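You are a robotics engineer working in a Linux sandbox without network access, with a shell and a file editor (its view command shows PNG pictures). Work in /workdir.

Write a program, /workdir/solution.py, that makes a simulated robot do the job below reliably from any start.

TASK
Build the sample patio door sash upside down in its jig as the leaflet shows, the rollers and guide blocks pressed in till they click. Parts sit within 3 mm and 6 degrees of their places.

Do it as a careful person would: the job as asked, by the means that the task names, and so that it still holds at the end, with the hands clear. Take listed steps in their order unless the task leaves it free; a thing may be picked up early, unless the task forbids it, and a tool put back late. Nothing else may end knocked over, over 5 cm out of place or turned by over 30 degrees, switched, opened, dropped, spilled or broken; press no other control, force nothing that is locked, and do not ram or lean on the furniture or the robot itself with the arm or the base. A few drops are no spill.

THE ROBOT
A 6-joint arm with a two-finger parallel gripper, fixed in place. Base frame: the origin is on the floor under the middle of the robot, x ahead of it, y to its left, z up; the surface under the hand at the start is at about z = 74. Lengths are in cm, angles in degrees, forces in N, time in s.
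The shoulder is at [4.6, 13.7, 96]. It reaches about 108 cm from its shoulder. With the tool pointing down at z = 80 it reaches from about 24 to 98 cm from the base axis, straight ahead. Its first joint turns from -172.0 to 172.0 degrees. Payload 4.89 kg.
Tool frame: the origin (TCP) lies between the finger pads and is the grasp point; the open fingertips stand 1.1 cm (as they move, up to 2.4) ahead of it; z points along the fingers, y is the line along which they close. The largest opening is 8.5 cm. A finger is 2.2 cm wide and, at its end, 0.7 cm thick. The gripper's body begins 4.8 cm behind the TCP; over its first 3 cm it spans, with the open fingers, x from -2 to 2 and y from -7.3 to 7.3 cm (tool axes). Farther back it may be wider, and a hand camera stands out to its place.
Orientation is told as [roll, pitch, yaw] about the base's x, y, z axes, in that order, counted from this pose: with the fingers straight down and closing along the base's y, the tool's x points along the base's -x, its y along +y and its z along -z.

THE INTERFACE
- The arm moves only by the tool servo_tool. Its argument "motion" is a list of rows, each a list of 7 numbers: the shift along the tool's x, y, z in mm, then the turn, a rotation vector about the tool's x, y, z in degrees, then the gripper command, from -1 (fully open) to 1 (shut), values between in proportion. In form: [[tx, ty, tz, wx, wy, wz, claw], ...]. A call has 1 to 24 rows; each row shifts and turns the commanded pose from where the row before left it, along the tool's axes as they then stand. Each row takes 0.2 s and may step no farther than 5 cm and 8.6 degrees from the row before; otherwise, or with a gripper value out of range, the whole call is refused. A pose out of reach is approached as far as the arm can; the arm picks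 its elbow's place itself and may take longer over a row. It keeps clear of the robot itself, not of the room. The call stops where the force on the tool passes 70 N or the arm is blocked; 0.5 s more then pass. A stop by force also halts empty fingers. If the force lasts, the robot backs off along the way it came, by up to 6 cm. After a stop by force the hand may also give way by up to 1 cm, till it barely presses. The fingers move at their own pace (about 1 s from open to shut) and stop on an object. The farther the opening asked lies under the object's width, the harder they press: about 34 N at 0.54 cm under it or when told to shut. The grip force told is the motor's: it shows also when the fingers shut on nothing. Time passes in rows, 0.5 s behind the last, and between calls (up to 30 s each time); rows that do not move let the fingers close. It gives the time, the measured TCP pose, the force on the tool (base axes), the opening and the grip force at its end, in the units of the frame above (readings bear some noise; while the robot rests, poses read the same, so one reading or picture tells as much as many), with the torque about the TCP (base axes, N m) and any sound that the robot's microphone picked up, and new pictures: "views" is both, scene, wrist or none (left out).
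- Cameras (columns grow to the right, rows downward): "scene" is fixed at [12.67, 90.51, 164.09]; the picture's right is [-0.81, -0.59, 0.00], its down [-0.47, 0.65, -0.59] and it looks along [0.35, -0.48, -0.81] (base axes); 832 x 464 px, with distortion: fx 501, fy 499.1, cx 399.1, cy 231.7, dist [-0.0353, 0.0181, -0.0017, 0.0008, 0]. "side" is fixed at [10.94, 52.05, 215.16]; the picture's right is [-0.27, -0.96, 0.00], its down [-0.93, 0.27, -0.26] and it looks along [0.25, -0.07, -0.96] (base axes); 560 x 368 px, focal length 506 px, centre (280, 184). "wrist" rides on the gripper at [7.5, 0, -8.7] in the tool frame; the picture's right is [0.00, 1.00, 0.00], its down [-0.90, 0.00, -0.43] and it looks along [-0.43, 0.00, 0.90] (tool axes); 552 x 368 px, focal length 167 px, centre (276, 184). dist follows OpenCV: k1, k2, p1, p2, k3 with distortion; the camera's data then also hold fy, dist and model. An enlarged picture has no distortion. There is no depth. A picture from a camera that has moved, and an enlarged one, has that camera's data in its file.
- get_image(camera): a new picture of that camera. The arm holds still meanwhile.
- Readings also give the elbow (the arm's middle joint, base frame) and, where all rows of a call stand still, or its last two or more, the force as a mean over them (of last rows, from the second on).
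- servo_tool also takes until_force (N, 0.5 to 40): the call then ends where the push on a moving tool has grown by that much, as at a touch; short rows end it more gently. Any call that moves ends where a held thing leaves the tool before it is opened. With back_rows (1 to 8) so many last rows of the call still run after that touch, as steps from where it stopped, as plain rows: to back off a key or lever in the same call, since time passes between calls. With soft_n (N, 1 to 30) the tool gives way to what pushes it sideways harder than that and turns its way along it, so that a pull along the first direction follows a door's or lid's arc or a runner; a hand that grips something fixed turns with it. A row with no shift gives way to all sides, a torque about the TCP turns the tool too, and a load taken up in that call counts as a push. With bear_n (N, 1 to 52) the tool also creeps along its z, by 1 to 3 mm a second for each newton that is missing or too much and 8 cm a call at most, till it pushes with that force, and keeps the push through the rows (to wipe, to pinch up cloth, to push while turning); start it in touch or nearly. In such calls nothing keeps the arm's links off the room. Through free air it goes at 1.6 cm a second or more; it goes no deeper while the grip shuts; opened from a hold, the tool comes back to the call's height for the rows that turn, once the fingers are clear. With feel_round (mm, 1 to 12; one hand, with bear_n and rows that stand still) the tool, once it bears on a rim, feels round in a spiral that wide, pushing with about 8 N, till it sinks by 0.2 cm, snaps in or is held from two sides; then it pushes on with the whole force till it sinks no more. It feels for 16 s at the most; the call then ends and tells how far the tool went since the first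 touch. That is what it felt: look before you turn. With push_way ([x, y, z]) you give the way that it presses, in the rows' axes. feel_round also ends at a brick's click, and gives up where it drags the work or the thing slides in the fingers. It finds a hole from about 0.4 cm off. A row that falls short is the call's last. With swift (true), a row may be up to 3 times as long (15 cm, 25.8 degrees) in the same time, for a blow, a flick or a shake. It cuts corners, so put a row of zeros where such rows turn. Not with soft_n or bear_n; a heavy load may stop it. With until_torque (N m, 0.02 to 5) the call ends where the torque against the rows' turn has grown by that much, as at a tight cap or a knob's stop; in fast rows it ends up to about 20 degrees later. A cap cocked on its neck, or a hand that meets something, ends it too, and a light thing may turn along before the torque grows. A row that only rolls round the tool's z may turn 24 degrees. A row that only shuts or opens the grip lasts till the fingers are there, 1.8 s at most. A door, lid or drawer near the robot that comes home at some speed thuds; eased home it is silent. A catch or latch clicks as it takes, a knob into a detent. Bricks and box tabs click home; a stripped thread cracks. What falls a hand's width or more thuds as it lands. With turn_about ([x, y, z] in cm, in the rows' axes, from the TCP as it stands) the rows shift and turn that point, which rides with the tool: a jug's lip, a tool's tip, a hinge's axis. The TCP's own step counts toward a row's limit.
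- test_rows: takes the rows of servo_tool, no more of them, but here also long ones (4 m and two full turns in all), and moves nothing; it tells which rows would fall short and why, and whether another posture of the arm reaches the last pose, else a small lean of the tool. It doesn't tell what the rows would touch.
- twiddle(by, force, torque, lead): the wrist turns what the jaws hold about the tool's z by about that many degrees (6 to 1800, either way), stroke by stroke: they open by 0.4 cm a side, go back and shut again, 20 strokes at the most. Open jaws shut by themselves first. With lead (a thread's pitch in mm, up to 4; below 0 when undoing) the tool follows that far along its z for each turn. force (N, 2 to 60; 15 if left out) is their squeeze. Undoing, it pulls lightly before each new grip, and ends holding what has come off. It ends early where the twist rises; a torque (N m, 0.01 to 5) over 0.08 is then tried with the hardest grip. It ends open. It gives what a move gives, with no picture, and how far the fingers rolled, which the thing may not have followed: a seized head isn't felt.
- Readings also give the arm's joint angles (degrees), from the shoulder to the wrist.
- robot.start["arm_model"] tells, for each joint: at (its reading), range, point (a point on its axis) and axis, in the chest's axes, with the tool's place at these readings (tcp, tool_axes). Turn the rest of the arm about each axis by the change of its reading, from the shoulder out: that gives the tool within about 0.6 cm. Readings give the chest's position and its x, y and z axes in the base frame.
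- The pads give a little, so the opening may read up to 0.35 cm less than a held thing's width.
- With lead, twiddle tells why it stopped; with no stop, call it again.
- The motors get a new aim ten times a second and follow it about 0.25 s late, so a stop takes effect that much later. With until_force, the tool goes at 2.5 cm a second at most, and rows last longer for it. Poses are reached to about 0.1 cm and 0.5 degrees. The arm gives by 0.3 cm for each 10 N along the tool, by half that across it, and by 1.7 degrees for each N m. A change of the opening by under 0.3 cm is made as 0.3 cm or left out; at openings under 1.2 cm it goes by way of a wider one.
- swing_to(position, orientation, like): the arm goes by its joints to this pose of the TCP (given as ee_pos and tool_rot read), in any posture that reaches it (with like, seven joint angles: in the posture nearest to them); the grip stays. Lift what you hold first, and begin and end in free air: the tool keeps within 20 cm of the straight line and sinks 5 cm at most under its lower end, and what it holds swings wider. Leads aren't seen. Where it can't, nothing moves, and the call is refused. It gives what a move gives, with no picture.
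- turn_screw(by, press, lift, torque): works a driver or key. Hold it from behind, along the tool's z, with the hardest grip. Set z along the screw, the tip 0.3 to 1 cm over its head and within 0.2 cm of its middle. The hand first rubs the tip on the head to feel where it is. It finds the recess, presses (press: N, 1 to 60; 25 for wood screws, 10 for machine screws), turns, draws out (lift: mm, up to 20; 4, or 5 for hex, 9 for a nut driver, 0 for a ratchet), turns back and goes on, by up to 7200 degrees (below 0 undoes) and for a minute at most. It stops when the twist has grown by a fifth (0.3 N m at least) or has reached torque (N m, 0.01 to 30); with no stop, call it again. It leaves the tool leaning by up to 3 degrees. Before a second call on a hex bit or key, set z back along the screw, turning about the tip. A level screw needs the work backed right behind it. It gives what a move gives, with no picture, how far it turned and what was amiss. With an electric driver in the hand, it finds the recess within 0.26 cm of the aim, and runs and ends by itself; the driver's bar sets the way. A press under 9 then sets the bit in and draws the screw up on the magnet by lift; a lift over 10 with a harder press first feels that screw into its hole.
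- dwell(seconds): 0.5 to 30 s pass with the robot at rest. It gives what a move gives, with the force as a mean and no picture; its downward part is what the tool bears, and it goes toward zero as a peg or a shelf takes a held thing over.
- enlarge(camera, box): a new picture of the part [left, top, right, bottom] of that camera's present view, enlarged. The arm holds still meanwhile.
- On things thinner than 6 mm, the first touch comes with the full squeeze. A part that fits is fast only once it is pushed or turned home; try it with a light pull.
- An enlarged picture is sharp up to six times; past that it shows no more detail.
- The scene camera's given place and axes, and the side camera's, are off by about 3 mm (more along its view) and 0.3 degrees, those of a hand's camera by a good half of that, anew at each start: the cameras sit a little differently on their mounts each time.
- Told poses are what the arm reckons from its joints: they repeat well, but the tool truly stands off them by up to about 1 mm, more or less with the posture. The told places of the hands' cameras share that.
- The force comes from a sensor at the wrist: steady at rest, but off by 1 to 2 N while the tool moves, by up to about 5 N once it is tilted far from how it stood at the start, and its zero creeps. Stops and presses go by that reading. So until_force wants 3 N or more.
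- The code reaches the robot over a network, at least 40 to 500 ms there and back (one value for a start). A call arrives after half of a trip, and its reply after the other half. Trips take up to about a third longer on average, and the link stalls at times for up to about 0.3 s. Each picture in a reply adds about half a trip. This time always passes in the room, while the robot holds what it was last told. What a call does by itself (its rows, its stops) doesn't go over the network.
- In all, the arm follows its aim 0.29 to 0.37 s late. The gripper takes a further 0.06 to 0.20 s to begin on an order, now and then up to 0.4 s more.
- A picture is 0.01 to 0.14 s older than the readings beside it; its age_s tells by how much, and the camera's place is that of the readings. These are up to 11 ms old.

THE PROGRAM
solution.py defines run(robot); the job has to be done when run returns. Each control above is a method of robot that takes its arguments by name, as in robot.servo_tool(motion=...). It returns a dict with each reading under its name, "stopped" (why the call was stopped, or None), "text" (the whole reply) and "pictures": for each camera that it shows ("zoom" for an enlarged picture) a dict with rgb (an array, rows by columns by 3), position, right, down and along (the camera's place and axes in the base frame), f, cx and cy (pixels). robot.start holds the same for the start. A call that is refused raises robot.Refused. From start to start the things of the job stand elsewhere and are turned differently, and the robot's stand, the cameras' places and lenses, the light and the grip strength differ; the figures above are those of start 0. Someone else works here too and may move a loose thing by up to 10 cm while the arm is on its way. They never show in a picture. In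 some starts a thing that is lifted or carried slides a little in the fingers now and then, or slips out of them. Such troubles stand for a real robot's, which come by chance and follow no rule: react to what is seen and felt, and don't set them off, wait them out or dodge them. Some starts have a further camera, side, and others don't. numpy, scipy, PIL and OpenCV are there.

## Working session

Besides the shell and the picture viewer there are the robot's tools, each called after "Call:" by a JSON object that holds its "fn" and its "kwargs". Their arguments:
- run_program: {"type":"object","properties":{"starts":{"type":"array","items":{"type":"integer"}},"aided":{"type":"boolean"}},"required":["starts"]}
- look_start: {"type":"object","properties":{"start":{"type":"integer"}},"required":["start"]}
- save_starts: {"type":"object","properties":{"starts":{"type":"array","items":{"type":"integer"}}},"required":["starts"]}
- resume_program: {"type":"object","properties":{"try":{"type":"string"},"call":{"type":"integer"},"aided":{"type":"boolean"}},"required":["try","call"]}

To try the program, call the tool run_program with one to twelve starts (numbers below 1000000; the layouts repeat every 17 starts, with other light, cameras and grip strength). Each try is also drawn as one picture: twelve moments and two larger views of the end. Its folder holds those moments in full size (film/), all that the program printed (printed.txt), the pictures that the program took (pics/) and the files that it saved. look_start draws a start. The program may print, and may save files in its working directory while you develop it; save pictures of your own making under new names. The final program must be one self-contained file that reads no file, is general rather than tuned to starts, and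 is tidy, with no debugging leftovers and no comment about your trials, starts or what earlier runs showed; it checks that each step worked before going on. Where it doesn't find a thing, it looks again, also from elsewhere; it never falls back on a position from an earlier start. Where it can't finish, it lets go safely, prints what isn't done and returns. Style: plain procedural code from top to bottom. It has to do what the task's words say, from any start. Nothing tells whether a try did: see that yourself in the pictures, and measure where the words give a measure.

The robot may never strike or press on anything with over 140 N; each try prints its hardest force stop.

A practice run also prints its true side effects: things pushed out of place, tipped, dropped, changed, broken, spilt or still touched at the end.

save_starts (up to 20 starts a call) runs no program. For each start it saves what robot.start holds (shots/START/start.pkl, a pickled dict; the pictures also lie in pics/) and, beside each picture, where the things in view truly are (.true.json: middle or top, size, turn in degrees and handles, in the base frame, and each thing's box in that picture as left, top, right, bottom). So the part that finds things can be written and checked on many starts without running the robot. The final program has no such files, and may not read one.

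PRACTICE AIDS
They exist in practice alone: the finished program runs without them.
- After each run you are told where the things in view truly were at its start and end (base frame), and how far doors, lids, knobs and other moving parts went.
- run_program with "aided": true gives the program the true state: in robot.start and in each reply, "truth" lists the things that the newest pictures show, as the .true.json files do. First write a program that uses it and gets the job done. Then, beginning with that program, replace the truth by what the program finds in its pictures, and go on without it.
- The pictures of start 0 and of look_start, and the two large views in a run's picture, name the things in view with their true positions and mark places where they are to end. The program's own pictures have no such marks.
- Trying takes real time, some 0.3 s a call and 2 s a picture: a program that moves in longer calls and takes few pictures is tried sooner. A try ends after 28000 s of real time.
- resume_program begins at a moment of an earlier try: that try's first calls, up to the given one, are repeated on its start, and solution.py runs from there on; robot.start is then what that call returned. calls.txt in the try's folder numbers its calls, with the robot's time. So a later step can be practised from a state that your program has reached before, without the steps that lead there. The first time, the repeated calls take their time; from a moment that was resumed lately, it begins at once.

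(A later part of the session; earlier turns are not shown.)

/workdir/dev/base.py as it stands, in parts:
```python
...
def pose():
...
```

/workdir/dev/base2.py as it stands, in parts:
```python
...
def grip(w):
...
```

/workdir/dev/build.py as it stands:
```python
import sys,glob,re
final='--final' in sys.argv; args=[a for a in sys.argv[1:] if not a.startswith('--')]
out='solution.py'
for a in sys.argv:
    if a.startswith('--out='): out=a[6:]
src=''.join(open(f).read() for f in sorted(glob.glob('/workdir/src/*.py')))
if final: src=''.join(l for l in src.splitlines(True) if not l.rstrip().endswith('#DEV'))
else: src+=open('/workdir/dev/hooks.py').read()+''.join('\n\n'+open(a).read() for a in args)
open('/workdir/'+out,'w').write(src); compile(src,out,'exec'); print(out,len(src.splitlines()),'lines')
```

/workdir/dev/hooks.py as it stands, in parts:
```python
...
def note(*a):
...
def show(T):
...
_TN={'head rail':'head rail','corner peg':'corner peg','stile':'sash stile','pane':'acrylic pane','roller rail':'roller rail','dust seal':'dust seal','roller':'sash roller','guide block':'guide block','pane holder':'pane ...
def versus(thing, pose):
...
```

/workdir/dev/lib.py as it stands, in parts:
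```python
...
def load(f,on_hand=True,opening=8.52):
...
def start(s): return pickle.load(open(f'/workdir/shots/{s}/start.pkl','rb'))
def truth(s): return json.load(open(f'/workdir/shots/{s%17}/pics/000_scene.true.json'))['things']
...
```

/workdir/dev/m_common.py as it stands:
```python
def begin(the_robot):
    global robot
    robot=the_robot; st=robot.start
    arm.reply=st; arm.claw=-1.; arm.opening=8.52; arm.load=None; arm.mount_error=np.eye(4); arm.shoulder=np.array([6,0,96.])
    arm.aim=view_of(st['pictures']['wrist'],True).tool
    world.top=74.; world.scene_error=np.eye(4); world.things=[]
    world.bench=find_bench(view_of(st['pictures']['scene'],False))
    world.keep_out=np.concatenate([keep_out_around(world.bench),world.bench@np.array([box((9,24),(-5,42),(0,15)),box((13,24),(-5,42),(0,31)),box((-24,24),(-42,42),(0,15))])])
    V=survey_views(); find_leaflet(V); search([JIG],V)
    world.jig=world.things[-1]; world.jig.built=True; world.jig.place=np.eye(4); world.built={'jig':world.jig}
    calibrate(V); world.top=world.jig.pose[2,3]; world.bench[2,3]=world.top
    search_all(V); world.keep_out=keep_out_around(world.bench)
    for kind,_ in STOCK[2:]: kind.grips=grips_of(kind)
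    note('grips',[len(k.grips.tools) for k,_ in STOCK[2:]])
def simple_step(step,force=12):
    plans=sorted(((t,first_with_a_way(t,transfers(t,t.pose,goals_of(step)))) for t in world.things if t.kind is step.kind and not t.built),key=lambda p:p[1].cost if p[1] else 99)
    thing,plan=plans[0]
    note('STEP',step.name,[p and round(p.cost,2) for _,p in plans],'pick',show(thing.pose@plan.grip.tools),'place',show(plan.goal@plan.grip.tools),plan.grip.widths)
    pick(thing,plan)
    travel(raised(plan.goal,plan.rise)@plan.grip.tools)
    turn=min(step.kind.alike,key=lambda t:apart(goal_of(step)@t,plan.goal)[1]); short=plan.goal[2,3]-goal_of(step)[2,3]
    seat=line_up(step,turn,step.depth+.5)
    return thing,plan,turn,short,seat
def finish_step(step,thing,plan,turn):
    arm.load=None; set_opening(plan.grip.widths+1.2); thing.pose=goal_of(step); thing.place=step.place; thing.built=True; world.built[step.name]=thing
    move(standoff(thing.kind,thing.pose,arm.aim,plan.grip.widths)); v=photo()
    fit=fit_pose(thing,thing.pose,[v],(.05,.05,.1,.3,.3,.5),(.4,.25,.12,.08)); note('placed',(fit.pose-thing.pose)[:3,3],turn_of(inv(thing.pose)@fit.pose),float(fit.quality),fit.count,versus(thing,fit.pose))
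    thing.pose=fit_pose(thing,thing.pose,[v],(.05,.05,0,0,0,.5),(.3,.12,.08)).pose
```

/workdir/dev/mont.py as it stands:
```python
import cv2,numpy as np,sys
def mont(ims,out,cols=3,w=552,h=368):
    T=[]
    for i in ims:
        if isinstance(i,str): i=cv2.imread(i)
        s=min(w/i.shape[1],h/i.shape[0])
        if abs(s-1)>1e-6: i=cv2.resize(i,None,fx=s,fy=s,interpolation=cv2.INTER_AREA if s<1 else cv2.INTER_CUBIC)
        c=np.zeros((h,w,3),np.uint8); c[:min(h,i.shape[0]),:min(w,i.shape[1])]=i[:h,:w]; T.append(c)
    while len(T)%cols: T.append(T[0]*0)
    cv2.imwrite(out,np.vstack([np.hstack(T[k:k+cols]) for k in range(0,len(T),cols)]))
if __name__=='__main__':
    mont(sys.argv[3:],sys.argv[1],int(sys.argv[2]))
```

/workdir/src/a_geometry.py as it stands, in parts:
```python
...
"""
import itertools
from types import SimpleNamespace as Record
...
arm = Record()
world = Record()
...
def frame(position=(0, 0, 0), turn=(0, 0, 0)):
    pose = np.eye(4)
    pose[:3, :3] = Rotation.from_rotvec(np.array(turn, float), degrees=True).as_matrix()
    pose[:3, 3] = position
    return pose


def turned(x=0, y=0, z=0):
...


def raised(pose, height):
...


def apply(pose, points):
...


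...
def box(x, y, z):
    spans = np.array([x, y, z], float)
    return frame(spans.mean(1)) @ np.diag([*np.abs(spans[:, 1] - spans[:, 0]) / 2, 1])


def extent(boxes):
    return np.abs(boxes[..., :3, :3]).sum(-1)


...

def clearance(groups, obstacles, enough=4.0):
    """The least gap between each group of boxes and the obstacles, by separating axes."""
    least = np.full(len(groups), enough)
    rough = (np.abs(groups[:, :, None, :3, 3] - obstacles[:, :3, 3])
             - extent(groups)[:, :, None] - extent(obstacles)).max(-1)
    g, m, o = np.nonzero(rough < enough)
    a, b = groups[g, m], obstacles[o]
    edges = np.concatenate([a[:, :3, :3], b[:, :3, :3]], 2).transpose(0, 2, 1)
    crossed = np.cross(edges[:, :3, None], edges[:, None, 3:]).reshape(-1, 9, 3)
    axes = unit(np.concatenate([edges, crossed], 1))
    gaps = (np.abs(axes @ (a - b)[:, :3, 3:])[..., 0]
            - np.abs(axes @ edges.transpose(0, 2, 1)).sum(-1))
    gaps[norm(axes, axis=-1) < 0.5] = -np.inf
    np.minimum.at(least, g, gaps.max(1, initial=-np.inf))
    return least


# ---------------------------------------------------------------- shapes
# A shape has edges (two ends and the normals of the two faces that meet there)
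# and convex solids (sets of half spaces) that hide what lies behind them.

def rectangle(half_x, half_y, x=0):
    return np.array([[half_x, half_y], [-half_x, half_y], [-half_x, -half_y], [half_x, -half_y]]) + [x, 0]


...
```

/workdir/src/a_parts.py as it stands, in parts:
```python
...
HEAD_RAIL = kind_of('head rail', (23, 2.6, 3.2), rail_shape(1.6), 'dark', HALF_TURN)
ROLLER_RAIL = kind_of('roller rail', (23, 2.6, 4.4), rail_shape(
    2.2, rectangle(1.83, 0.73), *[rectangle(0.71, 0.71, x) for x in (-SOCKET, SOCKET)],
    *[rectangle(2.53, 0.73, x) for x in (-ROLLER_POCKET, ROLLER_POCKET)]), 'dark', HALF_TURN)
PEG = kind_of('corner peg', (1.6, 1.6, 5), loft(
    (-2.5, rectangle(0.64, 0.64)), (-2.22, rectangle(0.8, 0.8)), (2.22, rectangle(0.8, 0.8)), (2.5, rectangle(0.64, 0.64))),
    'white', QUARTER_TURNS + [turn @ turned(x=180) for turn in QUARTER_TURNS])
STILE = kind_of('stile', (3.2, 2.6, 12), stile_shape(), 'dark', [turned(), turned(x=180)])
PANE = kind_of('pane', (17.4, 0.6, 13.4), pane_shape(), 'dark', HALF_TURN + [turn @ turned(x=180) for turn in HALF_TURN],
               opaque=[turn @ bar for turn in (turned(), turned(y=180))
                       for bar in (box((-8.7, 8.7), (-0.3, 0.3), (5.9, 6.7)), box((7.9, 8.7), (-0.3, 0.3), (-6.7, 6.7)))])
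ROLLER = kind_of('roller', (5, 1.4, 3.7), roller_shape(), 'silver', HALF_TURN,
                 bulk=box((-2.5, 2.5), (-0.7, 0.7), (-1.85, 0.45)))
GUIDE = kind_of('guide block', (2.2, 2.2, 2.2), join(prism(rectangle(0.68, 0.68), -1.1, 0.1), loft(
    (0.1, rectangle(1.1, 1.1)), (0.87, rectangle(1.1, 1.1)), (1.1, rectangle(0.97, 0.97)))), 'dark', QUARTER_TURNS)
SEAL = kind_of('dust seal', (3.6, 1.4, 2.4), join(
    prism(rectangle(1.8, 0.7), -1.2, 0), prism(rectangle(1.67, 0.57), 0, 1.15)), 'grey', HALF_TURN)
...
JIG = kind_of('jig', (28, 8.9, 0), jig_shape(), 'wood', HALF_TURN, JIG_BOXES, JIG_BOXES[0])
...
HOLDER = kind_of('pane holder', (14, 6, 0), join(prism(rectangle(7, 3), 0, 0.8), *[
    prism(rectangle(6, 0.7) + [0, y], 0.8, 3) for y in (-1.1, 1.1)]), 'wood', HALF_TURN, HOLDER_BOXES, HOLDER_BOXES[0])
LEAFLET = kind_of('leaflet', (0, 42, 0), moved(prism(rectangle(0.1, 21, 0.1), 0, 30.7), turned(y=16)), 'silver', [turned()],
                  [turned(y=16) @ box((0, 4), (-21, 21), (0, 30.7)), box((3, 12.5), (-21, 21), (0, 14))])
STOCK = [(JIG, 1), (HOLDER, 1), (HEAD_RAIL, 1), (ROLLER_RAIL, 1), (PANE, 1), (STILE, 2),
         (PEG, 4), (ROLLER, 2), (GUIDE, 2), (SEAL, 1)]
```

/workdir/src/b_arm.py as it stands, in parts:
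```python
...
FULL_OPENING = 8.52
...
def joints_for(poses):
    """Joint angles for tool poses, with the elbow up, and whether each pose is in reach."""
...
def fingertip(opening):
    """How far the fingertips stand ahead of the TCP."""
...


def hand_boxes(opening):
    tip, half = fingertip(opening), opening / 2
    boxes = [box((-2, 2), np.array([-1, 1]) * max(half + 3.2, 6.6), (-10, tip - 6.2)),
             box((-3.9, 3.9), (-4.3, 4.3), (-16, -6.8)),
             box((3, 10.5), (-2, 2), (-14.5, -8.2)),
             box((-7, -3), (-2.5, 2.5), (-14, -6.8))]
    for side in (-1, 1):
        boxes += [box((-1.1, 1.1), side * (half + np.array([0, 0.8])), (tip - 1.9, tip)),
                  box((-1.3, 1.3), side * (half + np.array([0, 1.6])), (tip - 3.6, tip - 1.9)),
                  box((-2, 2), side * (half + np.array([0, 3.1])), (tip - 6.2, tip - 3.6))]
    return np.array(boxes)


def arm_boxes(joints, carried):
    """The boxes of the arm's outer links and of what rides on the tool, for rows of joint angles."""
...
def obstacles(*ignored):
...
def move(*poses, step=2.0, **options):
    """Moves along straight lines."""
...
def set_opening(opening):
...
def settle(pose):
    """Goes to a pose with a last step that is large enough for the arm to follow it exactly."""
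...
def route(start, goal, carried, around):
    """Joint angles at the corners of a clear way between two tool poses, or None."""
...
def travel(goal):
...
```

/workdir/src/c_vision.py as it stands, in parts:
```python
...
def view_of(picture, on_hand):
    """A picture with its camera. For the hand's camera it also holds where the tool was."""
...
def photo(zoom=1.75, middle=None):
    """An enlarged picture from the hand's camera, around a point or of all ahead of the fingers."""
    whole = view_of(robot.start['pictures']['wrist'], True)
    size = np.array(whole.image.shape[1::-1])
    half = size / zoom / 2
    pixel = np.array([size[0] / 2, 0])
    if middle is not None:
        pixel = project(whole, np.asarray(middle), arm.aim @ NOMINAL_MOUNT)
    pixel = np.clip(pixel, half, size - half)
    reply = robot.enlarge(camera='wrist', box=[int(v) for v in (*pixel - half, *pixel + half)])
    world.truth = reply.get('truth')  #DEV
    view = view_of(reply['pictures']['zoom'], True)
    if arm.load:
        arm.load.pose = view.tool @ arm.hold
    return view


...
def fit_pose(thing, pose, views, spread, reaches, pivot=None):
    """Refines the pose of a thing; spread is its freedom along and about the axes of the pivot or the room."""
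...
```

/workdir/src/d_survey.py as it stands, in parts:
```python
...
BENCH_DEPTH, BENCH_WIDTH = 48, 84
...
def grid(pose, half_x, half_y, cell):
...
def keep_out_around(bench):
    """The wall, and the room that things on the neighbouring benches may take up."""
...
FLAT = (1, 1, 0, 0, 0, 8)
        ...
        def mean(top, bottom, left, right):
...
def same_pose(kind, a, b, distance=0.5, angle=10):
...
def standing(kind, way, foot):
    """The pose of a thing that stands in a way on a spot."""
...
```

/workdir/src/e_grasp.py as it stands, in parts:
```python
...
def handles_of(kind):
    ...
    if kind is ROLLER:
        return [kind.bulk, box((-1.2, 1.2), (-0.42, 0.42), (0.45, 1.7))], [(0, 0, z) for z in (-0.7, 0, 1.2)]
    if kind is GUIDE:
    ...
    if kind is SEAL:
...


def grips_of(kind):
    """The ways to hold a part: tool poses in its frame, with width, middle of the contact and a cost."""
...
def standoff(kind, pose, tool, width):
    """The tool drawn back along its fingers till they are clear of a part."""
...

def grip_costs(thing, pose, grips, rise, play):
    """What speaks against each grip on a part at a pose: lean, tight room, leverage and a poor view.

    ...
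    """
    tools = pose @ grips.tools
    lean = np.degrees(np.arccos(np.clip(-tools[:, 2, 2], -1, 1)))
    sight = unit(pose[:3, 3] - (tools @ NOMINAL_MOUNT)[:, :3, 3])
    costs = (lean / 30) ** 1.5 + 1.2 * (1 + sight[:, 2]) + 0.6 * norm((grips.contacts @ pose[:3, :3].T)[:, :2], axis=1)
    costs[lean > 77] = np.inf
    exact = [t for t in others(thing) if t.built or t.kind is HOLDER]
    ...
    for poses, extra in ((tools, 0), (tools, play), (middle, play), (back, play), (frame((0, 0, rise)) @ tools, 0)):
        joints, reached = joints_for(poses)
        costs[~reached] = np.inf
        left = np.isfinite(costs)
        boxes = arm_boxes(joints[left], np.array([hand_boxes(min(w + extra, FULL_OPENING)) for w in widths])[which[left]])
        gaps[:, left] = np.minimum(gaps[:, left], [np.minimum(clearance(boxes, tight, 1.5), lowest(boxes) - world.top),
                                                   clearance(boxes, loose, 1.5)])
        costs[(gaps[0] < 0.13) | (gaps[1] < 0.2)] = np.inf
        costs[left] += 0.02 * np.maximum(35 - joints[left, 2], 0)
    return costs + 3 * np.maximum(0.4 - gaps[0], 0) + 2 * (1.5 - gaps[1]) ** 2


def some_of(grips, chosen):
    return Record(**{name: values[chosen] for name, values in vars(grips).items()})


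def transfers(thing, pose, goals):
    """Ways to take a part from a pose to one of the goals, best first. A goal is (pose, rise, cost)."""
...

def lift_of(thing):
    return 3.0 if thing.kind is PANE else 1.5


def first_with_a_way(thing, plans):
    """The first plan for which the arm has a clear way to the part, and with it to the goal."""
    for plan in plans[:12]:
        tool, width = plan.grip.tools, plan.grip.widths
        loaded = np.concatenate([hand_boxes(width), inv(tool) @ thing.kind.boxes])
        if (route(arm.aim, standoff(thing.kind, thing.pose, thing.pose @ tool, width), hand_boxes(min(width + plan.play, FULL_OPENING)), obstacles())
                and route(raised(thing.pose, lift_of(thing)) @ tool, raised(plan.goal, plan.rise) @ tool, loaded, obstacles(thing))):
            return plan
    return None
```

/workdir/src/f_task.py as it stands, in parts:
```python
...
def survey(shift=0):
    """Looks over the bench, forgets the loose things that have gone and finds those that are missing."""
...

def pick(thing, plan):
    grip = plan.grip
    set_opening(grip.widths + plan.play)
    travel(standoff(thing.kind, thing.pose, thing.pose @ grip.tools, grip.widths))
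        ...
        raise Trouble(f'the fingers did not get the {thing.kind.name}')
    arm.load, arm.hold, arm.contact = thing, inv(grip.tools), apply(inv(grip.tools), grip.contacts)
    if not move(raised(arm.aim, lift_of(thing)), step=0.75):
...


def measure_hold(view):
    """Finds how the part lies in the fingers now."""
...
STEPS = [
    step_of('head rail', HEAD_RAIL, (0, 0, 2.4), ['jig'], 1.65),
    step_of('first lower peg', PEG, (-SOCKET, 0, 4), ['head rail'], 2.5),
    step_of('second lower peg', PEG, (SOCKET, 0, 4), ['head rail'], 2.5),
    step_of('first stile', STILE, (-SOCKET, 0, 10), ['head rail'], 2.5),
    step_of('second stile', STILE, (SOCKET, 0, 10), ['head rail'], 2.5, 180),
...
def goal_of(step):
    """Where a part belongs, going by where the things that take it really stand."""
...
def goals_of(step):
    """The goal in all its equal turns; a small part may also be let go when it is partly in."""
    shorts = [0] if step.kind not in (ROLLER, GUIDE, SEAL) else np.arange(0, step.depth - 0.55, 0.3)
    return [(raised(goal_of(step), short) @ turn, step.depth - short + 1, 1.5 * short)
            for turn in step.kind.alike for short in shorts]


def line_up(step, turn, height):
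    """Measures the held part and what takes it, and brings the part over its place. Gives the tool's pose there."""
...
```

```bash
cd /workdir && cat >> dev/lib.py <<'EOF'
KINDS={k.name:k for k in (HEAD_RAIL,ROLLER_RAIL,PEG,STILE,PANE,ROLLER,GUIDE,SEAL,JIG,HOLDER,LEAFLET)}
def load_world(s):
    w=pickle.load(open(glob.glob(f'/workdir/runs/01[67]_start{s}/w.pkl')[0],'rb'))
    world.things=[Record(kind=KINDS[n],pose=p,built=n=='jig',quality=q,merit=m) for n,p,q,m in w['things']]
    world.bench=w['bench']; world.top=w['top']; arm.mount_error=w['mount']; arm.aim=w['aim']; arm.load=None; arm.opening=8.52
    world.jig=[t for t in world.things if t.kind is JIG][0]; world.jig.place=np.eye(4); world.built={'jig':world.jig}
    world.keep_out=keep_out_around(world.bench)
def fake_build(step,thing=None):
    thing=thing or [t for t in world.things if t.kind is step.kind and not t.built][0]
    thing.pose=goal_of(step); thing.place=step.place; thing.built=True; world.built[step.name]=thing
def all_grips():
    for kind,_ in STOCK[2:]: kind.grips=grips_of(kind)
EOF
cat > dev/t5.py <<'EOF'
exec(open('/workdir/dev/lib.py').read())
for s in range(17):
    load_world(s); world.truth=[dict(t,centre=np.array(t['centre'])) for t in truth(s)]
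    bad=[]
    for t in world.things:
        c=[u for u in world.truth if u['name']==_TN.get(t.kind.name)]
        if not c or t.kind is HOLDER: continue
        u=min(c,key=lambda u:norm(u['centre']-t.pose[:3,3])); e=norm(u['centre']-t.pose[:3,3]); dy=(np.degrees(np.arctan2(t.pose[1,0],t.pose[0,0]))-u['yaw'])
        per=90 if t.kind in (PEG,GUIDE) else 360 if t.kind is STILE else 180
        dy=(dy+per/2)%per-per/2
        up=t.pose[2,2]
        if e>.35 or abs(dy)>4 or (t.kind in (GUIDE,SEAL,HEAD_RAIL,ROLLER_RAIL) and up<.9) or t.quality<.6: bad.append((t.kind.name,round(e,2),round(dy),round(up,1),round(t.quality,2)))
    print(s,show(world.jig.pose),bad)
EOF
python3 dev/t5.py
cat > dev/t6.py <<'EOF'
exec(open('/workdir/dev/lib.py').read())
all_grips(); load_world(0)
for st in STEPS[:9]: fake_build(st)
t=[t for t in world.things if t.kind is ROLLER][0]
g=ROLLER.grips
c=grip_costs(t,t.pose,g,1.5,1.0); ok=np.isfinite(c); print(ok.sum(),np.unique(g.widths[ok],return_counts=True))
for k in np.nonzero(ok)[0][::2]: print(show(g.tools[k]@frame((0,0,fingertip(g.widths[k])))),g.widths[k],g.contacts[k],round(g.costs[k],2),round(c[k],2))
for goal,rise,extra in goals_of(STEPS[9]):
    c2=grip_costs(t,goal,g,rise,1.2); print(np.isfinite(c2).sum(),np.isfinite(c2+c).sum())
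EOF
python3 dev/t6.py | tail -70
```

```text
0 [58.65 42.54 73.98] [ 0.  0. 90.] []
1 [58.51 47.39 73.99] [ 0.  0. 90.] []
2 [63.52 32.61 73.92] [ 0.   0.  90.1] []
3 [73.52 32.55 73.91] [ 0.  0. 90.] []
4 [63.49 37.61 74.01] [ 0.  0. 90.] []
5 [73.54 47.58 73.93] [ 0.  0. 90.] [('pane', np.float64(29.98), 25, np.float64(1.0), np.float64(0.94))]
6 [58.48 42.44 73.99] [ 0.  0. 90.] []
7 [63.46 32.52 73.95] [ 0.  0. 90.] [('pane', np.float64(0.32), 0, np.float64(1.0), np.float64(0.51)), ('corner peg', np.float64(0.08), 0, np.float64(1.0), np.float64(0.58))]
8 [73.42 37.58 73.99] [ 0.  0. 90.] []
9 [63.5  37.52 73.95] [ 0.  0. 90.] []
10 [68.49 37.61 73.95] [ 0.  0. 90.] []
11 [68.42 42.52 73.96] [ 0.  0. 90.] [('pane', np.float64(0.32), 0, np.float64(1.0), np.float64(0.58))]
12 [68.52 37.58 74.  ] [ 0.  0. 90.] []
13 [68.49 47.52 73.97] [ 0.  0. 90.] [('dust seal', np.float64(0.07), 0, np.float64(1.0), np.float64(0.6))]
14 [63.45 37.5  73.94] [ 0.   0.  90.1] [('pane', np.float64(0.3), 0, np.float64(1.0), np.float64(0.53))]
15 [78.7  32.36 74.01] [ 0.   0.  89.9] [('pane', np.float64(0.39), 0, np.float64(1.0), np.float64(0.75))]
16 [63.58 37.52 73.98] [ 0.  0. 90.] [('pane', np.float64(0.78), 0, np.float64(1.0), np.float64(0.64))]
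42 (array([5.]), array([42]))
[-0.   -0.26 -0.85] [-0. 60. 90.] 5.0 [-0.   -0.37 -1.26] 3.34 3.23
[ 0.   0.  -0.7] [-0. 60. 90.] 5.0 [-0.   -0.26 -1.09] 2.1 4.67
[-0.   -0.29 -0.78] [ 0. 75. 90.] 5.0 [-0.   -0.46 -1.02] 3.34 1.41
[ 0.   0.  -0.7] [ 0. 75. 90.] 5.0 [-0.   -0.33 -0.92] 2.1 1.36
[-0.  -0.3 -0.7] [-90.  90.   0.] 5.0 [-0.  -0.5 -0.7] 3.34 0.65
[ 0.   0.  -0.7] [-90.  90.   0.] 5.0 [-0.  -0.3 -0.7] 2.39 0.66
[ 0.   0.3 -0.7] [-90.  90.   0.] 5.0 [-0.  -0.2 -0.7] 1.64 0.67
[-0.   -0.29 -0.62] [-180.   75.  -90.] 5.0 [-0.   -0.46 -0.38] 3.34 0.67
[ 0.   0.  -0.7] [-180.   75.  -90.] 5.0 [-0.   -0.33 -0.48] 2.1 0.74
[-0.   -0.26 -0.55] [-180.   60.  -90.] 5.0 [-0.   -0.37 -0.14] 3.34 1.09
[ 0.   0.  -0.7] [-180.   60.  -90.] 5.0 [-0.   -0.26 -0.31] 2.1 1.95
[-0.   -0.21 -0.49] [180.  45. -90.] 5.0 [-0.   -0.2   0.02] 3.1 2.66
[-0.   -0.26 -0.15] [-0. 60. 90.] 5.0 [-0.   -0.37 -0.72] 2.73 2.8
[0. 0. 0.] [-0. 60. 90.] 5.0 [-0.   -0.25 -0.61] 2.06 3.49
[-0.   -0.29 -0.08] [ 0. 75. 90.] 5.0 [-0.   -0.44 -0.51] 3.62 1.07
[0. 0. 0.] [ 0. 75. 90.] 5.0 [-0.   -0.3  -0.47] 2.45 1.06
[0. 0. 0.] [-90.  90.   0.] 5.0 [-0.  -0.3 -0.3] 3.1 0.39
[0.  0.3 0. ] [-90.  90.   0.] 5.0 [-0.  -0.2 -0.3] 2.06 0.4
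[0. 0. 0.] [-180.   75.  -90.] 5.0 [-0.   -0.38 -0.2 ] 3.22 0.55
[0. 0. 0.] [-180.   60.  -90.] 5.0 [-0.   -0.36 -0.07] 3.79 1.8
[-0.   -0.21  0.99] [-0. 45. 90.] 5.0 [-0.   -0.2  -0.06] 3.1 4.66
26 0
48 0
52 0
69 0
109 0
148 0
26 0
48 0
52 0
69 0
109 0
148 0
```

```bash
cd /workdir && cat >> dev/hooks.py <<'EOF'
class Counted:
    def __init__(s, r, n=0): s.r = r; s.n = n; s.start = r.start; s.Refused = r.Refused
    def __getattr__(s, k):
        f = getattr(s.r, k)
        def g(**a):
            s.n += 1; out = f(**a)
            if isinstance(out, dict) and out.get('truth'): world.truth = out['truth']
            return out
        return g
def _kinds(): return {k.name: k for k in (HEAD_RAIL, ROLLER_RAIL, PEG, STILE, PANE, ROLLER, GUIDE, SEAL, JIG, HOLDER, LEAFLET)}
def dump(tag):
    import pickle
    K = {id(k): n for n, k in _kinds().items()}; K.update({id(s): i for i, s in enumerate(STEPS)})
    class P(pickle.Pickler):
        def persistent_id(s, o):
            if isinstance(o, Record) and id(o) in K: return K[id(o)]
            if isinstance(o, np.ndarray) and o.size > 50000: return 'none'
    P(open('s_%03d.pkl' % robot.n, 'wb')).dump((vars(arm), vars(world), robot.n)); note('DUMP', robot.n, tag)
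def restore(path):
    import pickle
    class U(pickle.Unpickler):
        def persistent_load(s, n): return None if n == 'none' else STEPS[n] if isinstance(n, int) else _kinds()[n]
    a, w, n = U(open(path, 'rb')).load(); vars(arm).update(a); vars(world).update(w)
    for kind, _ in STOCK[2:]: kind.grips = grips_of(kind)
    return n
EOF
python3 - <<'EOF'
import re
p='/workdir/src/e_grasp.py'; s=open(p).read()
s=s.replace("for z in (-0.7, 0, 1.2)]","for z in (-0.7, -0.35, 0, 0.6, 1.2)]").replace("costs[lean > 77] = np.inf","costs[lean > 93] = np.inf")
open(p,'w').write(s)
p='/workdir/src/c_vision.py'; s=open(p).read()
s=s.replace("""    whole = view_of(robot.start['pictures']['wrist'], True)
""","""    whole = arm.whole_view
""").replace("np.array(whole.image.shape[1::-1])\n    half","2 * (whole.centre + 0.5)\n    half").replace("    world.truth = reply.get('truth')  #DEV\n","")
open(p,'w').write(s)
p='/workdir/dev/m_common.py'; s=open(p).read()
s=s.replace("robot=the_robot; st","robot=Counted(the_robot); st").replace("arm.aim=view_of(st['pictures']['wrist'],True).tool","arm.whole_view=view_of(st['pictures']['wrist'],True); arm.aim=arm.whole_view.tool")
s+='''def resume(the_robot,path):
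    global robot
    robot=Counted(the_robot,restore(path))
'''
open(p,'w').write(s)
EOF
cat > dev/t6.py <<'EOF'
exec(open('/workdir/dev/lib.py').read())
all_grips()
for s in range(17):
    load_world(s)
    for st in STEPS[:9]: fake_build(st)
    for st in STEPS[9:]:
        P=[(t,first_with_a_way(t,transfers(t,t.pose,goals_of(st)))) for t in world.things if t.kind is st.kind and not t.built]
        P.sort(key=lambda p:p[1].cost if p[1] else 99); t,p=P[0]
        lean=lambda T:round(np.degrees(np.arccos(-T[2,2])))
        print(s,st.name,[q and round(q.cost,1) for _,q in P],p and (lean(t.pose@p.grip.tools),lean(p.goal@p.grip.tools),p.grip.widths,round(p.goal[2,3]-goal_of(st)[2,3],1),round(2.5/(p.grip.costs-.1*p.grip.widths),1)))
        fake_build(st,t)
EOF
python3 dev/t6.py | sed 's/np.float64//g'
```

```text
0 first roller [(12.9), None] (0, 90, (5.0), (1.2), (1.0))
0 second roller [None] None/workdir/dev/t6.py:9: RuntimeWarning: invalid value encountered in arccos
  lean=lambda T:round(np.degrees(np.arccos(-T[2,2])))
Traceback (most recent call last):
  File "/workdir/dev/t6.py", line 10, in <module>
    print(s,st.name,[q and round(q.cost,1) for _,q in P],p and (lean(t.pose@p.grip.tools),lean(p.goal@p.grip.tools),p.grip.widths,round(p.goal[2,3]-goal_of(st)[2,3],1),round(2.5/(p.grip.costs-.1*p.grip.widths),1)))
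                                                                ~~~~^^^^^^^^^^^^^^^^^^^^^
  File "/workdir/dev/t6.py", line 9, in <lambda>
    lean=lambda T:round(np.degrees(np.arccos(-T[2,2])))
                  ~~~~~^^^^^^^^^^^^^^^^^^^^^^^^^^^^^^^^
ValueError: cannot convert float NaN to integer
```

```bash
cd /workdir && python3 - <<'EOF'
p='/workdir/src/e_grasp.py'; s=open(p).read()
i=s.index('def some_of(')
s=s[:i]+'''def lift_of(thing):
    return 3.0 if thing.kind is PANE else 1.5


def free_spots(thing, count):
    """Roomy spots on the bench within easy reach."""
    spots = np.array([frame(p) for p in grid(world.bench, BENCH_DEPTH / 2 - 6, BENCH_WIDTH / 2 - 10, 2).reshape(-1, 3)])
    room = clearance(spots[:, None] @ box((-0.1, 0.1), (-0.1, 0.1), (0, 12)), obstacles(thing), 13)
    worth = room - 0.2 * np.maximum(np.abs(norm(spots[:, :2, 3] - arm.shoulder[:2], axis=1) - 58) - 8, 0)
    chosen = []
    for _ in range(count):
        chosen.append(spots[worth.argmax()])
        worth[norm(spots[:, :3, 3] - chosen[-1][:3, 3], axis=1) < 14] = -np.inf
    return chosen


def resting_places(thing):
    """Poses in which a part can be put down on the bench to be taken again with another grip."""
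    kind, around, places = thing.kind, obstacles(thing), []
    ways = [way @ flip for way in (turned(), turned(x=90), turned(y=90)) for flip in (turned(), turned(x=180), turned(y=180))]
    for spot, way, yaw in itertools.product(free_spots(thing, 3), ways, range(0, 360, 30)):
        pose = standing(kind, way, spot @ turned(z=yaw))
        half = np.abs(way[:3, :3]) @ kind.half
        steady = half[:2].min() / half[2] > 0.1 and (kind not in (ROLLER, GUIDE) or way[2, 2] > -0.5 or kind is GUIDE)
        on_bench = (np.abs(apply(inv(world.bench), pose[:3, 3])) + extent(inv(world.bench) @ pose @ kind.boxes[0]))[0] < BENCH_DEPTH / 2
        if (steady and on_bench and not any(same_pose(kind, pose, p.pose) for p in places if p.spot is spot)
                and clearance((pose @ kind.boxes)[None], around)[0] > 2):
            places.append(Record(pose=pose, spot=spot, rise=1.5, cost=3 + 0.4 * half[2] / half[:2].min(), final=False))
    return places


def plans_for(thing, goals):
    """Ways to move a part on, best first: to a goal or, where that is better, to a resting place on the way."""
    grips = thing.kind.grips
    wide, narrow = (grip_costs(thing, thing.pose, lift_of(thing), play) + 2 * (2 - play) for play in (2.0, 1.0))
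    taking = grips.costs + np.minimum(wide, narrow)
    table = np.array([grip_costs(thing, goal.pose, goal.rise, 1.2) + goal.cost for goal in goals])
    rests = resting_places(thing) if np.isfinite(taking).any() and (taking + table).min() > 9 else []
    if rests:
        resting = np.array([grip_costs(thing, rest.pose, rest.rise, 1.6) for rest in rests])
        onward = table.min(0)
        for _ in range(3):
            via = resting + ((resting + grips.costs + onward).min(1) + [rest.cost for rest in rests])[:, None]
            onward = np.minimum(onward, via.min(0))
        goals, table = goals + rests, np.vstack([table, via])
    before = joints_for(thing.pose @ grips.tools)[0]
    taking += 0.002 * np.abs(before - joints_for(arm.aim)[0]).max(1)
    plans = []
    for goal, costs in zip(goals, table + taking):
        for k in np.argsort(costs)[:4]:
            if np.isfinite(costs[k]):
                swing = np.abs(joints_for(goal.pose @ grips.tools[k])[0] - before[k]).max()
                plans.append(Record(thing=thing, goal=goal, cost=costs[k] + 0.002 * swing, tool=grips.tools[k], width=grips.widths[k],
                                    contact=grips.contacts[k], play=2.0 if wide[k] <= narrow[k] else 1.0))
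    return sorted(plans, key=lambda plan: plan.cost)


def first_with_a_way(plans):
    """The first plan for which the arm has a clear way to the part, and with it to the goal."""
    for plan in plans[:16]:
        thing, goal = plan.thing, plan.goal
        opened = hand_boxes(min(plan.width + plan.play, FULL_OPENING))
        loaded = np.concatenate([hand_boxes(plan.width), inv(plan.tool) @ thing.kind.boxes])
        if (route(arm.aim, standoff(thing.kind, thing.pose, thing.pose @ plan.tool, plan.width), opened, obstacles())
                and route(raised(thing.pose, lift_of(thing)) @ plan.tool, raised(goal.pose, goal.rise) @ plan.tool, loaded, obstacles(thing))):
            return plan
    return None
'''
s=s.replace("def grip_costs(thing, pose, grips, rise, play):","def grip_costs(thing, pose, rise, play):").replace("    tools = pose @ grips.tools\n    lean","    grips = thing.kind.grips\n    tools = pose @ grips.tools\n    lean")
s=s.replace("""        joints, reached = joints_for(poses)
        costs[~reached] = np.inf
        left = np.isfinite(costs)
        boxes = arm_boxes(joints[left], np.array([hand_boxes(min(w + extra, FULL_OPENING)) for w in widths])[which[left]])
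""","""        left = np.nonzero(np.isfinite(costs))[0]
        if not len(left):
            break
        joints, reached = joints_for(poses[left])
        boxes = arm_boxes(joints, np.array([hand_boxes(min(w + extra, FULL_OPENING)) for w in widths])[which[left]])
""").replace("""        costs[(gaps[0] < 0.13) | (gaps[1] < 0.2)] = np.inf
        costs[left] += 0.02 * np.maximum(35 - joints[left, 2], 0)
""","""        costs[left] += np.where(reached, 0.02 * np.maximum(35 - joints[:, 2], 0), np.inf)
        costs[(gaps[0] < 0.13) | (gaps[1] < 0.2)] = np.inf
""")
s=s.replace("    costs[lean > 93] = np.inf\n","    costs[(lean > 93) | (tools[:, 2, 3] + fingertip(grips.widths) * tools[:, 2, 2] - 1.1 * np.abs(tools[:, 2, 0]) < world.top + 0.1)] = np.inf\n")
open(p,'w').write(s)
p='/workdir/src/f_task.py'; s=open(p).read()
s=s.replace("""    return [(raised(goal_of(step), short) @ turn, step.depth - short + 1, 1.5 * short)
            for""","""    return [Record(pose=raised(goal_of(step), short) @ turn, turn=turn, short=short, rise=step.depth - short + 1, cost=1.5 * short, final=True)
            for""")
s=s.replace("def pick(thing, plan):\n    grip = plan.grip\n","def pick(plan):\n    thing = plan.thing\n").replace("grip.widths","plan.width").replace("grip.tools","plan.tool").replace("grip.contacts","plan.contact")
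open(p,'w').write(s)
EOF
cat > dev/t6.py <<'EOF'
exec(open('/workdir/dev/lib.py').read())
import time
all_grips()
lean=lambda T:round(np.degrees(np.arccos(np.clip(-T[2,2],-1,1))))
for s in map(int,sys.argv[2:]):
    load_world(s)
    for st in STEPS[:int(sys.argv[1])]: fake_build(st)
    for st in STEPS[int(sys.argv[1]):]:
      for k in range(4):
        t0=time.time()
        p=first_with_a_way(sorted((p for t in world.things if t.kind is st.kind and not t.built for p in plans_for(t,goals_of(st))),key=lambda p:p.cost))
        if not p: print(s,st.name,'NO PLAN'); fake_build(st); break
        t=p.thing
        if p.cost>6 or st.kind is ROLLER: print(s,st.name,'%.1f'%p.cost,'lean',lean(t.pose@p.tool),lean(p.goal.pose@p.tool),'w',p.width,'short %.1f'%p.goal.short if p.goal.final else show(p.goal.pose),'%.1fs'%(time.time()-t0))
        t.pose=p.goal.pose; arm.aim=raised(t.pose@p.tool,6)
        if p.goal.final: fake_build(st,t); break
EOF
python3 dev/t6.py 9 0 1 15
```

```text
0 first roller 12.9 lean 0 90 w 5.0 short 1.2 12.1s
0 second roller NO PLAN
1 first roller 13.1 lean 0 90 w 5.0 short 1.2 21.9s
1 second roller 13.0 lean 0 90 w 5.0 short 1.2 10.5s
1 dust seal 14.7 lean 30 30 w 3.34 [52.   20.   75.19] [ 0.  0. 90.] 4.6s
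15 first roller 13.6 lean 0 90 w 5.0 short 1.2 20.4s
15 second roller 14.8 lean 45 45 w 5.0 [63.   27.   75.86] [0. 0. 0.] 10.4s
15 second roller 2.2 lean 0 0 w 0.84 short 0.0 1.0s
15 dust seal 11.9 lean 30 30 w 3.34 [63.   15.   75.21] [ 0.  0. 30.] 4.6s
```

```bash
cd /workdir && python3 -m cProfile -s tottime dev/t6.py 9 15 | head -32 | cut -c1-150
```

```text
15 first roller 13.6 lean 0 90 w 5.0 short 1.2 21.9s
15 second roller 14.8 lean 45 45 w 5.0 [63.   27.   75.86] [0. 0. 0.] 11.4s
15 second roller 2.2 lean 0 0 w 0.84 short 0.0 1.0s
15 dust seal 11.9 lean 30 30 w 3.34 [63.   15.   75.21] [ 0.  0. 30.] 5.7s
         15138491 function calls (15081279 primitive calls) in 46.940 seconds

   Ordered by: internal time

   ncalls  tottime  percall  cumtime  percall filename:lineno(function)
   624133   17.962    0.000   17.962    0.000 {method 'reduce' of 'numpy.ufunc' objects}
    15743    8.953    0.001   30.814    0.002 a_geometry.py:76(clearance)
   272670    1.674    0.000    2.335    0.000 a_geometry.py:26(frame)
    15775    1.590    0.000    2.372    0.000 numeric.py:1556(cross)
   205879    1.170    0.000    4.853    0.000 a_geometry.py:63(box)
   114648    0.938    0.000    3.814    0.000 _linalg.py:2623(norm)
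     2918    0.890    0.000    2.535    0.001 b_arm.py:63(arm_boxes)
      492    0.807    0.002   36.607    0.074 e_grasp.py:50(grip_costs)
    35700    0.773    0.000    2.442    0.000 a_geometry.py:68(extent)
    18203    0.683    0.000    0.683    0.000 {method 'nonzero' of 'numpy.ndarray' objects}
    25660    0.646    0.000    1.100    0.000 b_arm.py:12(spin)
    37650    0.548    0.000    2.138    0.000 a_geometry.py:49(turn_of)
   218743    0.540    0.000    1.209    0.000 _methods.py:117(_mean)
    16295    0.507    0.000    2.368    0.000 a_geometry.py:45(unit)
    37652    0.507    0.000    1.029    0.000 numeric.py:2373(isclose)
   736941    0.497    0.000    0.497    0.000 {built-in method numpy.array}
   346353    0.495    0.000    0.684    0.000 _twodim_base_impl.py:176(eye)
     2740    0.415    0.000    0.993    0.000 b_arm.py:28(joints_for)
     3820    0.399    0.000    1.427    0.000 b_arm.py:18(link_frames)
    19417    0.376    0.000    5.054    0.000 b_arm.py:50(hand_boxes)
        8    0.333    0.042    4.916    0.615 e_grasp.py:21(grips_of)
   205879    0.303    0.000    0.520    0.000 _twodim_base_impl.py:258(diag)
    53037    0.245    0.000    0.542    0.000 _linalg.py:557(inv)
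```

```bash
cd /workdir && python3 - <<'EOF'
p='/workdir/src/a_geometry.py'; s=open(p).read()
s=s.replace("""    pose[:3, :3] = Rotation.from_rotvec(np.array(turn, float), degrees=True).as_matrix()
""","""    pose[:3, :3] = cv2.Rodrigues(np.radians(turn))[0]
""")
s=s.replace("""    spans = np.array([x, y, z], float)
    return frame(spans.mean(1)) @ np.diag([*np.abs(spans[:, 1] - spans[:, 0]) / 2, 1])
""","""    low, high = np.array([x, y, z], float).T
    return frame((low + high) / 2) * [*np.abs(high - low) / 2, 1]
""")
s=s.replace("""    return np.abs(boxes[..., :3, :3]).sum(-1)
""","""    return np.abs(boxes[..., :3, 0]) + np.abs(boxes[..., :3, 1]) + np.abs(boxes[..., :3, 2])
""")
i=s.index('def clearance'); j=s.index('# ---------------------------------------------------------------- shapes')
s=s[:i]+'''def clearance(groups, obstacles, enough=4.0):
    """The least gap between each group of boxes and the obstacles, by separating axes."""
    least = np.full(len(groups), float(enough))
    middles, reaches = groups[..., :3, 3].transpose(2, 0, 1), extent(groups).transpose(2, 0, 1) + enough
    lows, highs = middles - reaches, middles + reaches
    for obstacle, half in zip(obstacles, extent(obstacles)):
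        low, high = (obstacle[:3, 3] + sign * half for sign in (-1, 1))
        near = (lows[2] < high[2]) & (lows[1] < high[1]) & (highs[1] > low[1]) & (lows[0] < high[0]) & (highs[0] > low[0])
        group, member = np.nonzero(near & (highs[2] > low[2]))
        if not len(group):
            continue
        size = norm(obstacle[:3, :3], axis=0)
        local = (inv(obstacle / [*size, 1]) @ groups[group, member])[:, :3].transpose(2, 1, 0)
        edges, offset = local[:3], local[3]
        crossed = [np.array([0 * e[0], e[2], -e[1]]) for e in edges] + [np.array([e[2], 0 * e[0], -e[0]]) for e in edges]
        axes = np.array([*np.eye(3)[:, :, None] + 0 * offset, *edges, *crossed, *[np.array([e[1], -e[0], 0 * e[0]]) for e in edges]])
        spans = np.abs(np.einsum('akn,ekn->ean', axes, local))
        lengths = np.sqrt(np.einsum('akn,akn->an', axes, axes))
        gaps = (spans[3] - spans[0] - spans[1] - spans[2] - np.einsum('akn,k->an', np.abs(axes), size) - 1e-6) / (lengths + 1e-12)
        np.minimum.at(least, group, gaps.max(0))
    return least


'''+s[j:]
open(p,'w').write(s)
p='/workdir/src/b_arm.py'; s=open(p).read()
s=s.replace("def hand_boxes(opening):","@functools.lru_cache(None)\ndef hand_boxes(opening):")
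open(p,'w').write(s)
p='/workdir/src/a_geometry.py'; s=open(p).read()
s=s.replace("import itertools","import functools\nimport itertools")
open(p,'w').write(s)
EOF
python3 -m cProfile -s tottime dev/t6.py 9 15 | head -22 | cut -c1-150
```

```text
15 first roller 13.6 lean 0 90 w 5.0 short 1.2 10.5s
15 second roller 14.8 lean 45 45 w 5.0 [63.   33.   75.86] [0. 0. 0.] 5.5s
15 second roller 2.2 lean 0 0 w 0.84 short 0.0 0.5s
15 dust seal 11.7 lean 30 30 w 3.34 [63.   33.   75.21] [ 0.  0. 30.] 3.3s
         10744759 function calls (10703797 primitive calls) in 23.710 seconds

   Ordered by: internal time

   ncalls  tottime  percall  cumtime  percall filename:lineno(function)
    15724    5.368    0.000   13.210    0.001 a_geometry.py:77(clearance)
    76755    4.678    0.000    4.678    0.000 {built-in method numpy._core._multiarray_umath.c_einsum}
     2899    1.166    0.000    2.744    0.001 b_arm.py:64(arm_boxes)
      492    0.782    0.002   15.966    0.032 e_grasp.py:50(grip_costs)
    35643    0.740    0.000    0.740    0.000 a_geometry.py:69(extent)
    94627    0.639    0.000    0.639    0.000 {method 'nonzero' of 'numpy.ndarray' objects}
    25311    0.621    0.000    1.029    0.000 b_arm.py:12(spin)
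   354534    0.600    0.000    0.600    0.000 {method 'reduce' of 'numpy.ufunc' objects}
   370884    0.566    0.000    0.566    0.000 {built-in method numpy.array}
    37574    0.536    0.000    2.107    0.000 a_geometry.py:50(turn_of)
    37576    0.499    0.000    1.018    0.000 numeric.py:2373(isclose)
    78546    0.446    0.000    0.949    0.000 _linalg.py:557(inv)
     3763    0.402    0.000    1.425    0.000 b_arm.py:18(link_frames)
```

```bash
cd /workdir && python3 - <<'EOF'
p='/workdir/dev/m_common.py'; s=open(p).read()
i=s.index('def simple_step'); j=s.index('def finish_step')
s=s[:i]+'''lean=lambda T:round(np.degrees(np.arccos(np.clip(-T[2,2],-1,1))))
def simple_step(step,keep_plan=lambda p:True):
    while True:
        plan=first_with_a_way(sorted((p for t in world.things if t.kind is step.kind and not t.built for p in plans_for(t,goals_of(step)) if keep_plan(p)),key=lambda p:p.cost))
        thing=plan.thing
        note('STEP',step.name,plan.cost,'pick',show(thing.pose@plan.tool),'place',show(plan.goal.pose@plan.tool),plan.width,plan.goal.final)
        pick(plan)
        travel(raised(plan.goal.pose,plan.goal.rise)@plan.tool)
        if plan.goal.final: break
        settle(arm.aim); view=photo(); arm.aim=view.tool; measure_hold(view)
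        seat=plan.goal.pose@inv(arm.hold); settle(raised(seat,.6)); move(raised(seat,-.3),step=.25,until_force=5)
        arm.load=None; set_opening(plan.width+1.2); thing.pose=plan.goal.pose
        move(standoff(thing.kind,thing.pose,arm.aim,plan.width)); v=photo()
        fit=fit_pose(thing,thing.pose,[v],FLAT,(.4,.25,.12)); note('rested',float(fit.quality),versus(thing,fit.pose)); thing.pose=fit.pose
        keep_plan=lambda p:True
    return plan
'''+s[j:]
s=s.replace("plan.grip.widths","plan.width").replace("def finish_step(step,thing,plan,turn):\n","def finish_step(step,plan):\n    thing=plan.thing\n")
open(p,'w').write(s)
EOF
cat > dev/m_a.py <<'EOF'
def run(the_robot):
    begin(the_robot)
    for step in STEPS[:9]:
        for k in range(3):
            try:
                plan=simple_step(step); seat=line_up(step,plan.goal.turn,step.depth+.5); break
            except Trouble as e:
                note('TROUBLE',e); set_opening(6); move(raised(arm.aim,4)); survey()
        move(raised(seat,-.3),step=.5 if step.kind is PANE else .25,until_force=10)
        miss=arm.reply['ee_pos'][2]-seat[2,3]; note('MISS',miss)
        if miss>step.depth-.4: return
        finish_step(step,plan); dump(step.name)
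EOF
python3 dev/build.py dev/m_common.py dev/m_a.py
```

```text
solution.py 1245 lines
```

Call:
{"fn": "run_program", "kwargs": {"starts": [1,15], "aided": true}}

```text
start 1: the program ran to its end; ended at 329 s after 173 calls; force stops 0; side effects: none; picture: runs/018_start1/film.png
truly, at the start (base frame, cm): head rail middle [50.6, 76.7, 75.6], turned 83.0 degrees; corner peg middle [45.0, 73.8, 76.5], turned -115.0 degrees; corner peg middle [57.5, 78.8, 76.5], turned 100.0 degrees; corner peg middle [45.3, 49.3, 76.5], turned -143.0 degrees; corner peg middle [53.1, 40.8, 76.5], turned 173.0 degrees; sash stile middle [50.4, 47.7, 80.0], turned 116.0 degrees; sash stile middle [70.0, 20.8, 80.0], turned 102.0 degrees; acrylic pane middle [64.1, 74.6, 81.5], turned -94.0 degrees; roller rail middle [44.1, 34.3, 76.2], turned -95.0 degrees; dust seal middle [78.2, 17.5, 75.2], turned -78.0 degrees; sash roller middle [49.4, 16.3, 74.7], turned 65.0 degrees; guide block middle [73.5, 36.6, 75.1], turned 131.0 degrees; sash roller middle [57.1, 17.3, 74.7], turned -7.0 degrees; guide block middle [58.2, 26.1, 75.1], turned 56.0 degrees
truly, at the end (base frame, cm): head rail middle [58.5, 47.5, 76.4], turned -90.0 degrees; corner peg middle [58.5, 37.6, 77.9], turned -180.0 degrees; corner peg middle [58.6, 57.5, 89.9], turned 90.0 degrees; corner peg middle [58.5, 37.6, 89.9], turned 180.0 degrees; sash stile middle [58.5, 37.6, 84.0], turned 90.0 degrees; sash stile middle [58.6, 57.5, 84.0], turned -90.0 degrees; acrylic pane middle [58.5, 47.5, 83.9], turned -90.0 degrees; roller rail middle [58.6, 47.6, 92.2], turned -90.0 degrees; dust seal middle [78.2, 17.5, 75.2], turned -78.0 degrees; sash roller middle [49.4, 16.3,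 74.7], turned 65.0 degrees; guide block middle [73.5, 36.6, 75.1], turned 131.0 degrees; sash roller middle [57.1, 17.3, 74.7], turned -7.0 degrees; guide block middle [58.2, 26.1, 75.1], turned 56.0 degrees; leaflet middle [76.1, 64.2, 88.7], turned -91.0 degrees; pane holder middle [64.3, 74.6, 75.5], turned -94.0 degrees

start 15: the program ran to its end; ended at 75 s after 37 calls; force stops 0; side effects: ss head is still touched; picture: runs/018_start15/film.png
truly, at the start (base frame, cm): head rail middle [64.6, 53.3, 75.6], turned -86.0 degrees; corner peg middle [67.5, 36.9, 76.5], turned -174.0 degrees; corner peg middle [70.6, 62.5, 76.5], turned 157.0 degrees; corner peg middle [72.9, 71.9, 76.5], turned 4.0 degrees; corner peg middle [69.8, 44.6, 76.5], turned 144.0 degrees; sash stile middle [98.7, 2.4, 80.0], turned -154.0 degrees; sash stile middle [69.1, 28.3, 80.0], turned -130.0 degrees; acrylic pane middle [83.1, 61.1, 81.5], turned -98.0 degrees; roller rail middle [63.6, 24.1, 76.2], turned -91.0 degrees; dust seal middle [90.9, 28.4, 75.2], turned -1.0 degrees; sash roller middle [69.1, 9.2, 74.7], turned -102.0 degrees; guide block middle [68.8, -0.1, 75.1], turned -17.0 degrees; sash roller middle [91.7, 8.4, 74.7], turned -78.0 degrees; guide block middle [71.2, 16.5, 75.1], turned -34.0 degrees
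truly, at the end (base frame, cm): head rail middle [78.6, 32.2, 78.0], turned -91.0 degrees; corner peg middle [67.5, 36.9, 76.5], turned -174.0 degrees; corner peg middle [70.6, 62.5, 76.5], turned 157.0 degrees; corner peg middle [72.9, 71.9, 76.5], turned 4.0 degrees; corner peg middle [69.8, 44.6, 76.5], turned 144.0 degrees; sash stile middle [98.7, 2.4, 80.0], turned -154.0 degrees; sash stile middle [69.1, 28.3, 80.0], turned -130.0 degrees; acrylic pane middle [83.1, 61.1, 81.5], turned -98.0 degrees; roller rail middle [63.6, 24.1, 76.2], turned -91.0 degrees; dust seal middle [90.9, 28.4, 75.2], turned -1.0 degrees; sash roller middle [69.1, 9.2, 74.7], turned -102.0 degrees; guide block middle [68.8, -0.1, 75.1], turned -17.0 degrees; sash roller middle [91.7, 8.4, 74.7], turned -78.0 degrees; guide block middle [71.2, 16.5, 75.1], turned -34.0 degrees; leaflet middle [97.8, 52.5, 88.7], turned -90.0 degrees; pane holder middle [83.3, 61.0, 75.5], turned -98.0 degrees
```

```bash
cd /workdir && grep -A30 'calibration' runs/018_start15/o.txt | grep -v cand | cut -c1-220; tail -8 runs/018_start15/o.txt | cut -c1-220; grep -E 'DUMP|TROUBLE|MISS' runs/018_start1/o.txt; ls runs/018_start15/pics | tail -4
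```

```text
[2] calibration [ 0.07  0.17  0.07  0.4   0.01  0.21  0.13  0.14  0.01 -0.1 ] 0.69
[17] grips [1600, 1460, 1080, 2028, 2856, 2466, 484, 888]
[17] STEP head rail 1.34 pick [64.86 53.21 76.8 ] [-180.     0.   -85.7] place [78.71 32.36 77.6 ] [-180.     0.   -90.1] 2.60 True
[17]   servo 1  t53.8 [72.0, 35.4, 93.2] [-0.1, -0.1, 155.1] F[0.1, 0.1, 0.1] w4.64  
[17]   servo 10  t56.6 [64.8, 53.17, 82.07] [-0.2, 0.0, 94.5] F[0.3, -0.3, 0.0] w4.64  
[17]   servo 3  t58.2 [64.8, 53.15, 82.09] [-0.2, 0.0, 94.3] F[0.0, -0.1, 0.4] w4.64  
[17] look head rail [64.77 53.37 75.61] [ 0.   0.  94.3] 0.75 shift [0.18 0.01] ERR [0.17 0.07 0.01] yaw 94.3/-86.0 tilt 0.0/0
[17]   servo 3  t59.9 [64.69, 53.38, 82.09] [0.2, 0.2, 94.4] F[0.2, 0.0, 0.2] w4.64  
[17]   servo 11 {'until_force': 8} t62.8 [64.65, 53.37, 76.77] [0.2, 0.2, 94.4] F[-0.1, -0.2, 0.1] w4.64  
[17]   servo 2  t65.6 [64.63, 53.36, 78.29] [0.2, 0.2, 94.4] F[0.0, -0.5, -1.6] w2.61  
[17]   servo 18  t70.1 [78.7, 32.35, 80.12] [0.0, 0.2, 90.2] F[-0.3, -0.2, -1.5] w2.61  
[17]   servo 3  t71.5 [78.7, 32.36, 80.18] [0.3, -0.1, 90.2] F[-0.1, -0.6, -1.6] w2.61  
[17] hold [-0.   -0.04 -0.04] [-0.09  0.4  -0.46] 0.47 128 ERR [0.07 0.14 0.01] yaw 90.6/-90.0 tilt 0.4/0
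[17] base jig [-0.07 -0.01  0.  ] 0.09 0.60 164 
[17]   servo 3  t73.2 [78.58, 32.23, 79.73] [0.0, -0.4, 89.3] F[0.1, 0.1, -1.2] w2.61  
[17]   servo 10 {'until_force': 10} t75.2 [78.6, 32.26, 79.2] [-0.1, 0.1, 89.2] F[-0.7, 0.3, 1.4] w2.61 stopped in row 6: the force on the tool changed by as much as was asked; the commanded pos 
[17] MISS 1.64
[16] MISS 0.03
[16] DUMP 42 head rail
[19] MISS -0.09
[19] DUMP 58 first lower peg
[20] MISS -0.12
[20] DUMP 74 second lower peg
[21] MISS -0.00
[21] DUMP 90 first stile
[21] MISS -0.10
[21] DUMP 107 second stile
[21] MISS 0.30
[21] DUMP 125 pane
[22] MISS -0.03
[22] DUMP 141 first upper peg
[23] MISS -0.08
[23] DUMP 157 second upper peg
[23] MISS 0.02
[23] DUMP 173 roller rail
034_zoom.json
034_zoom.png
044_zoom.json
044_zoom.png
```

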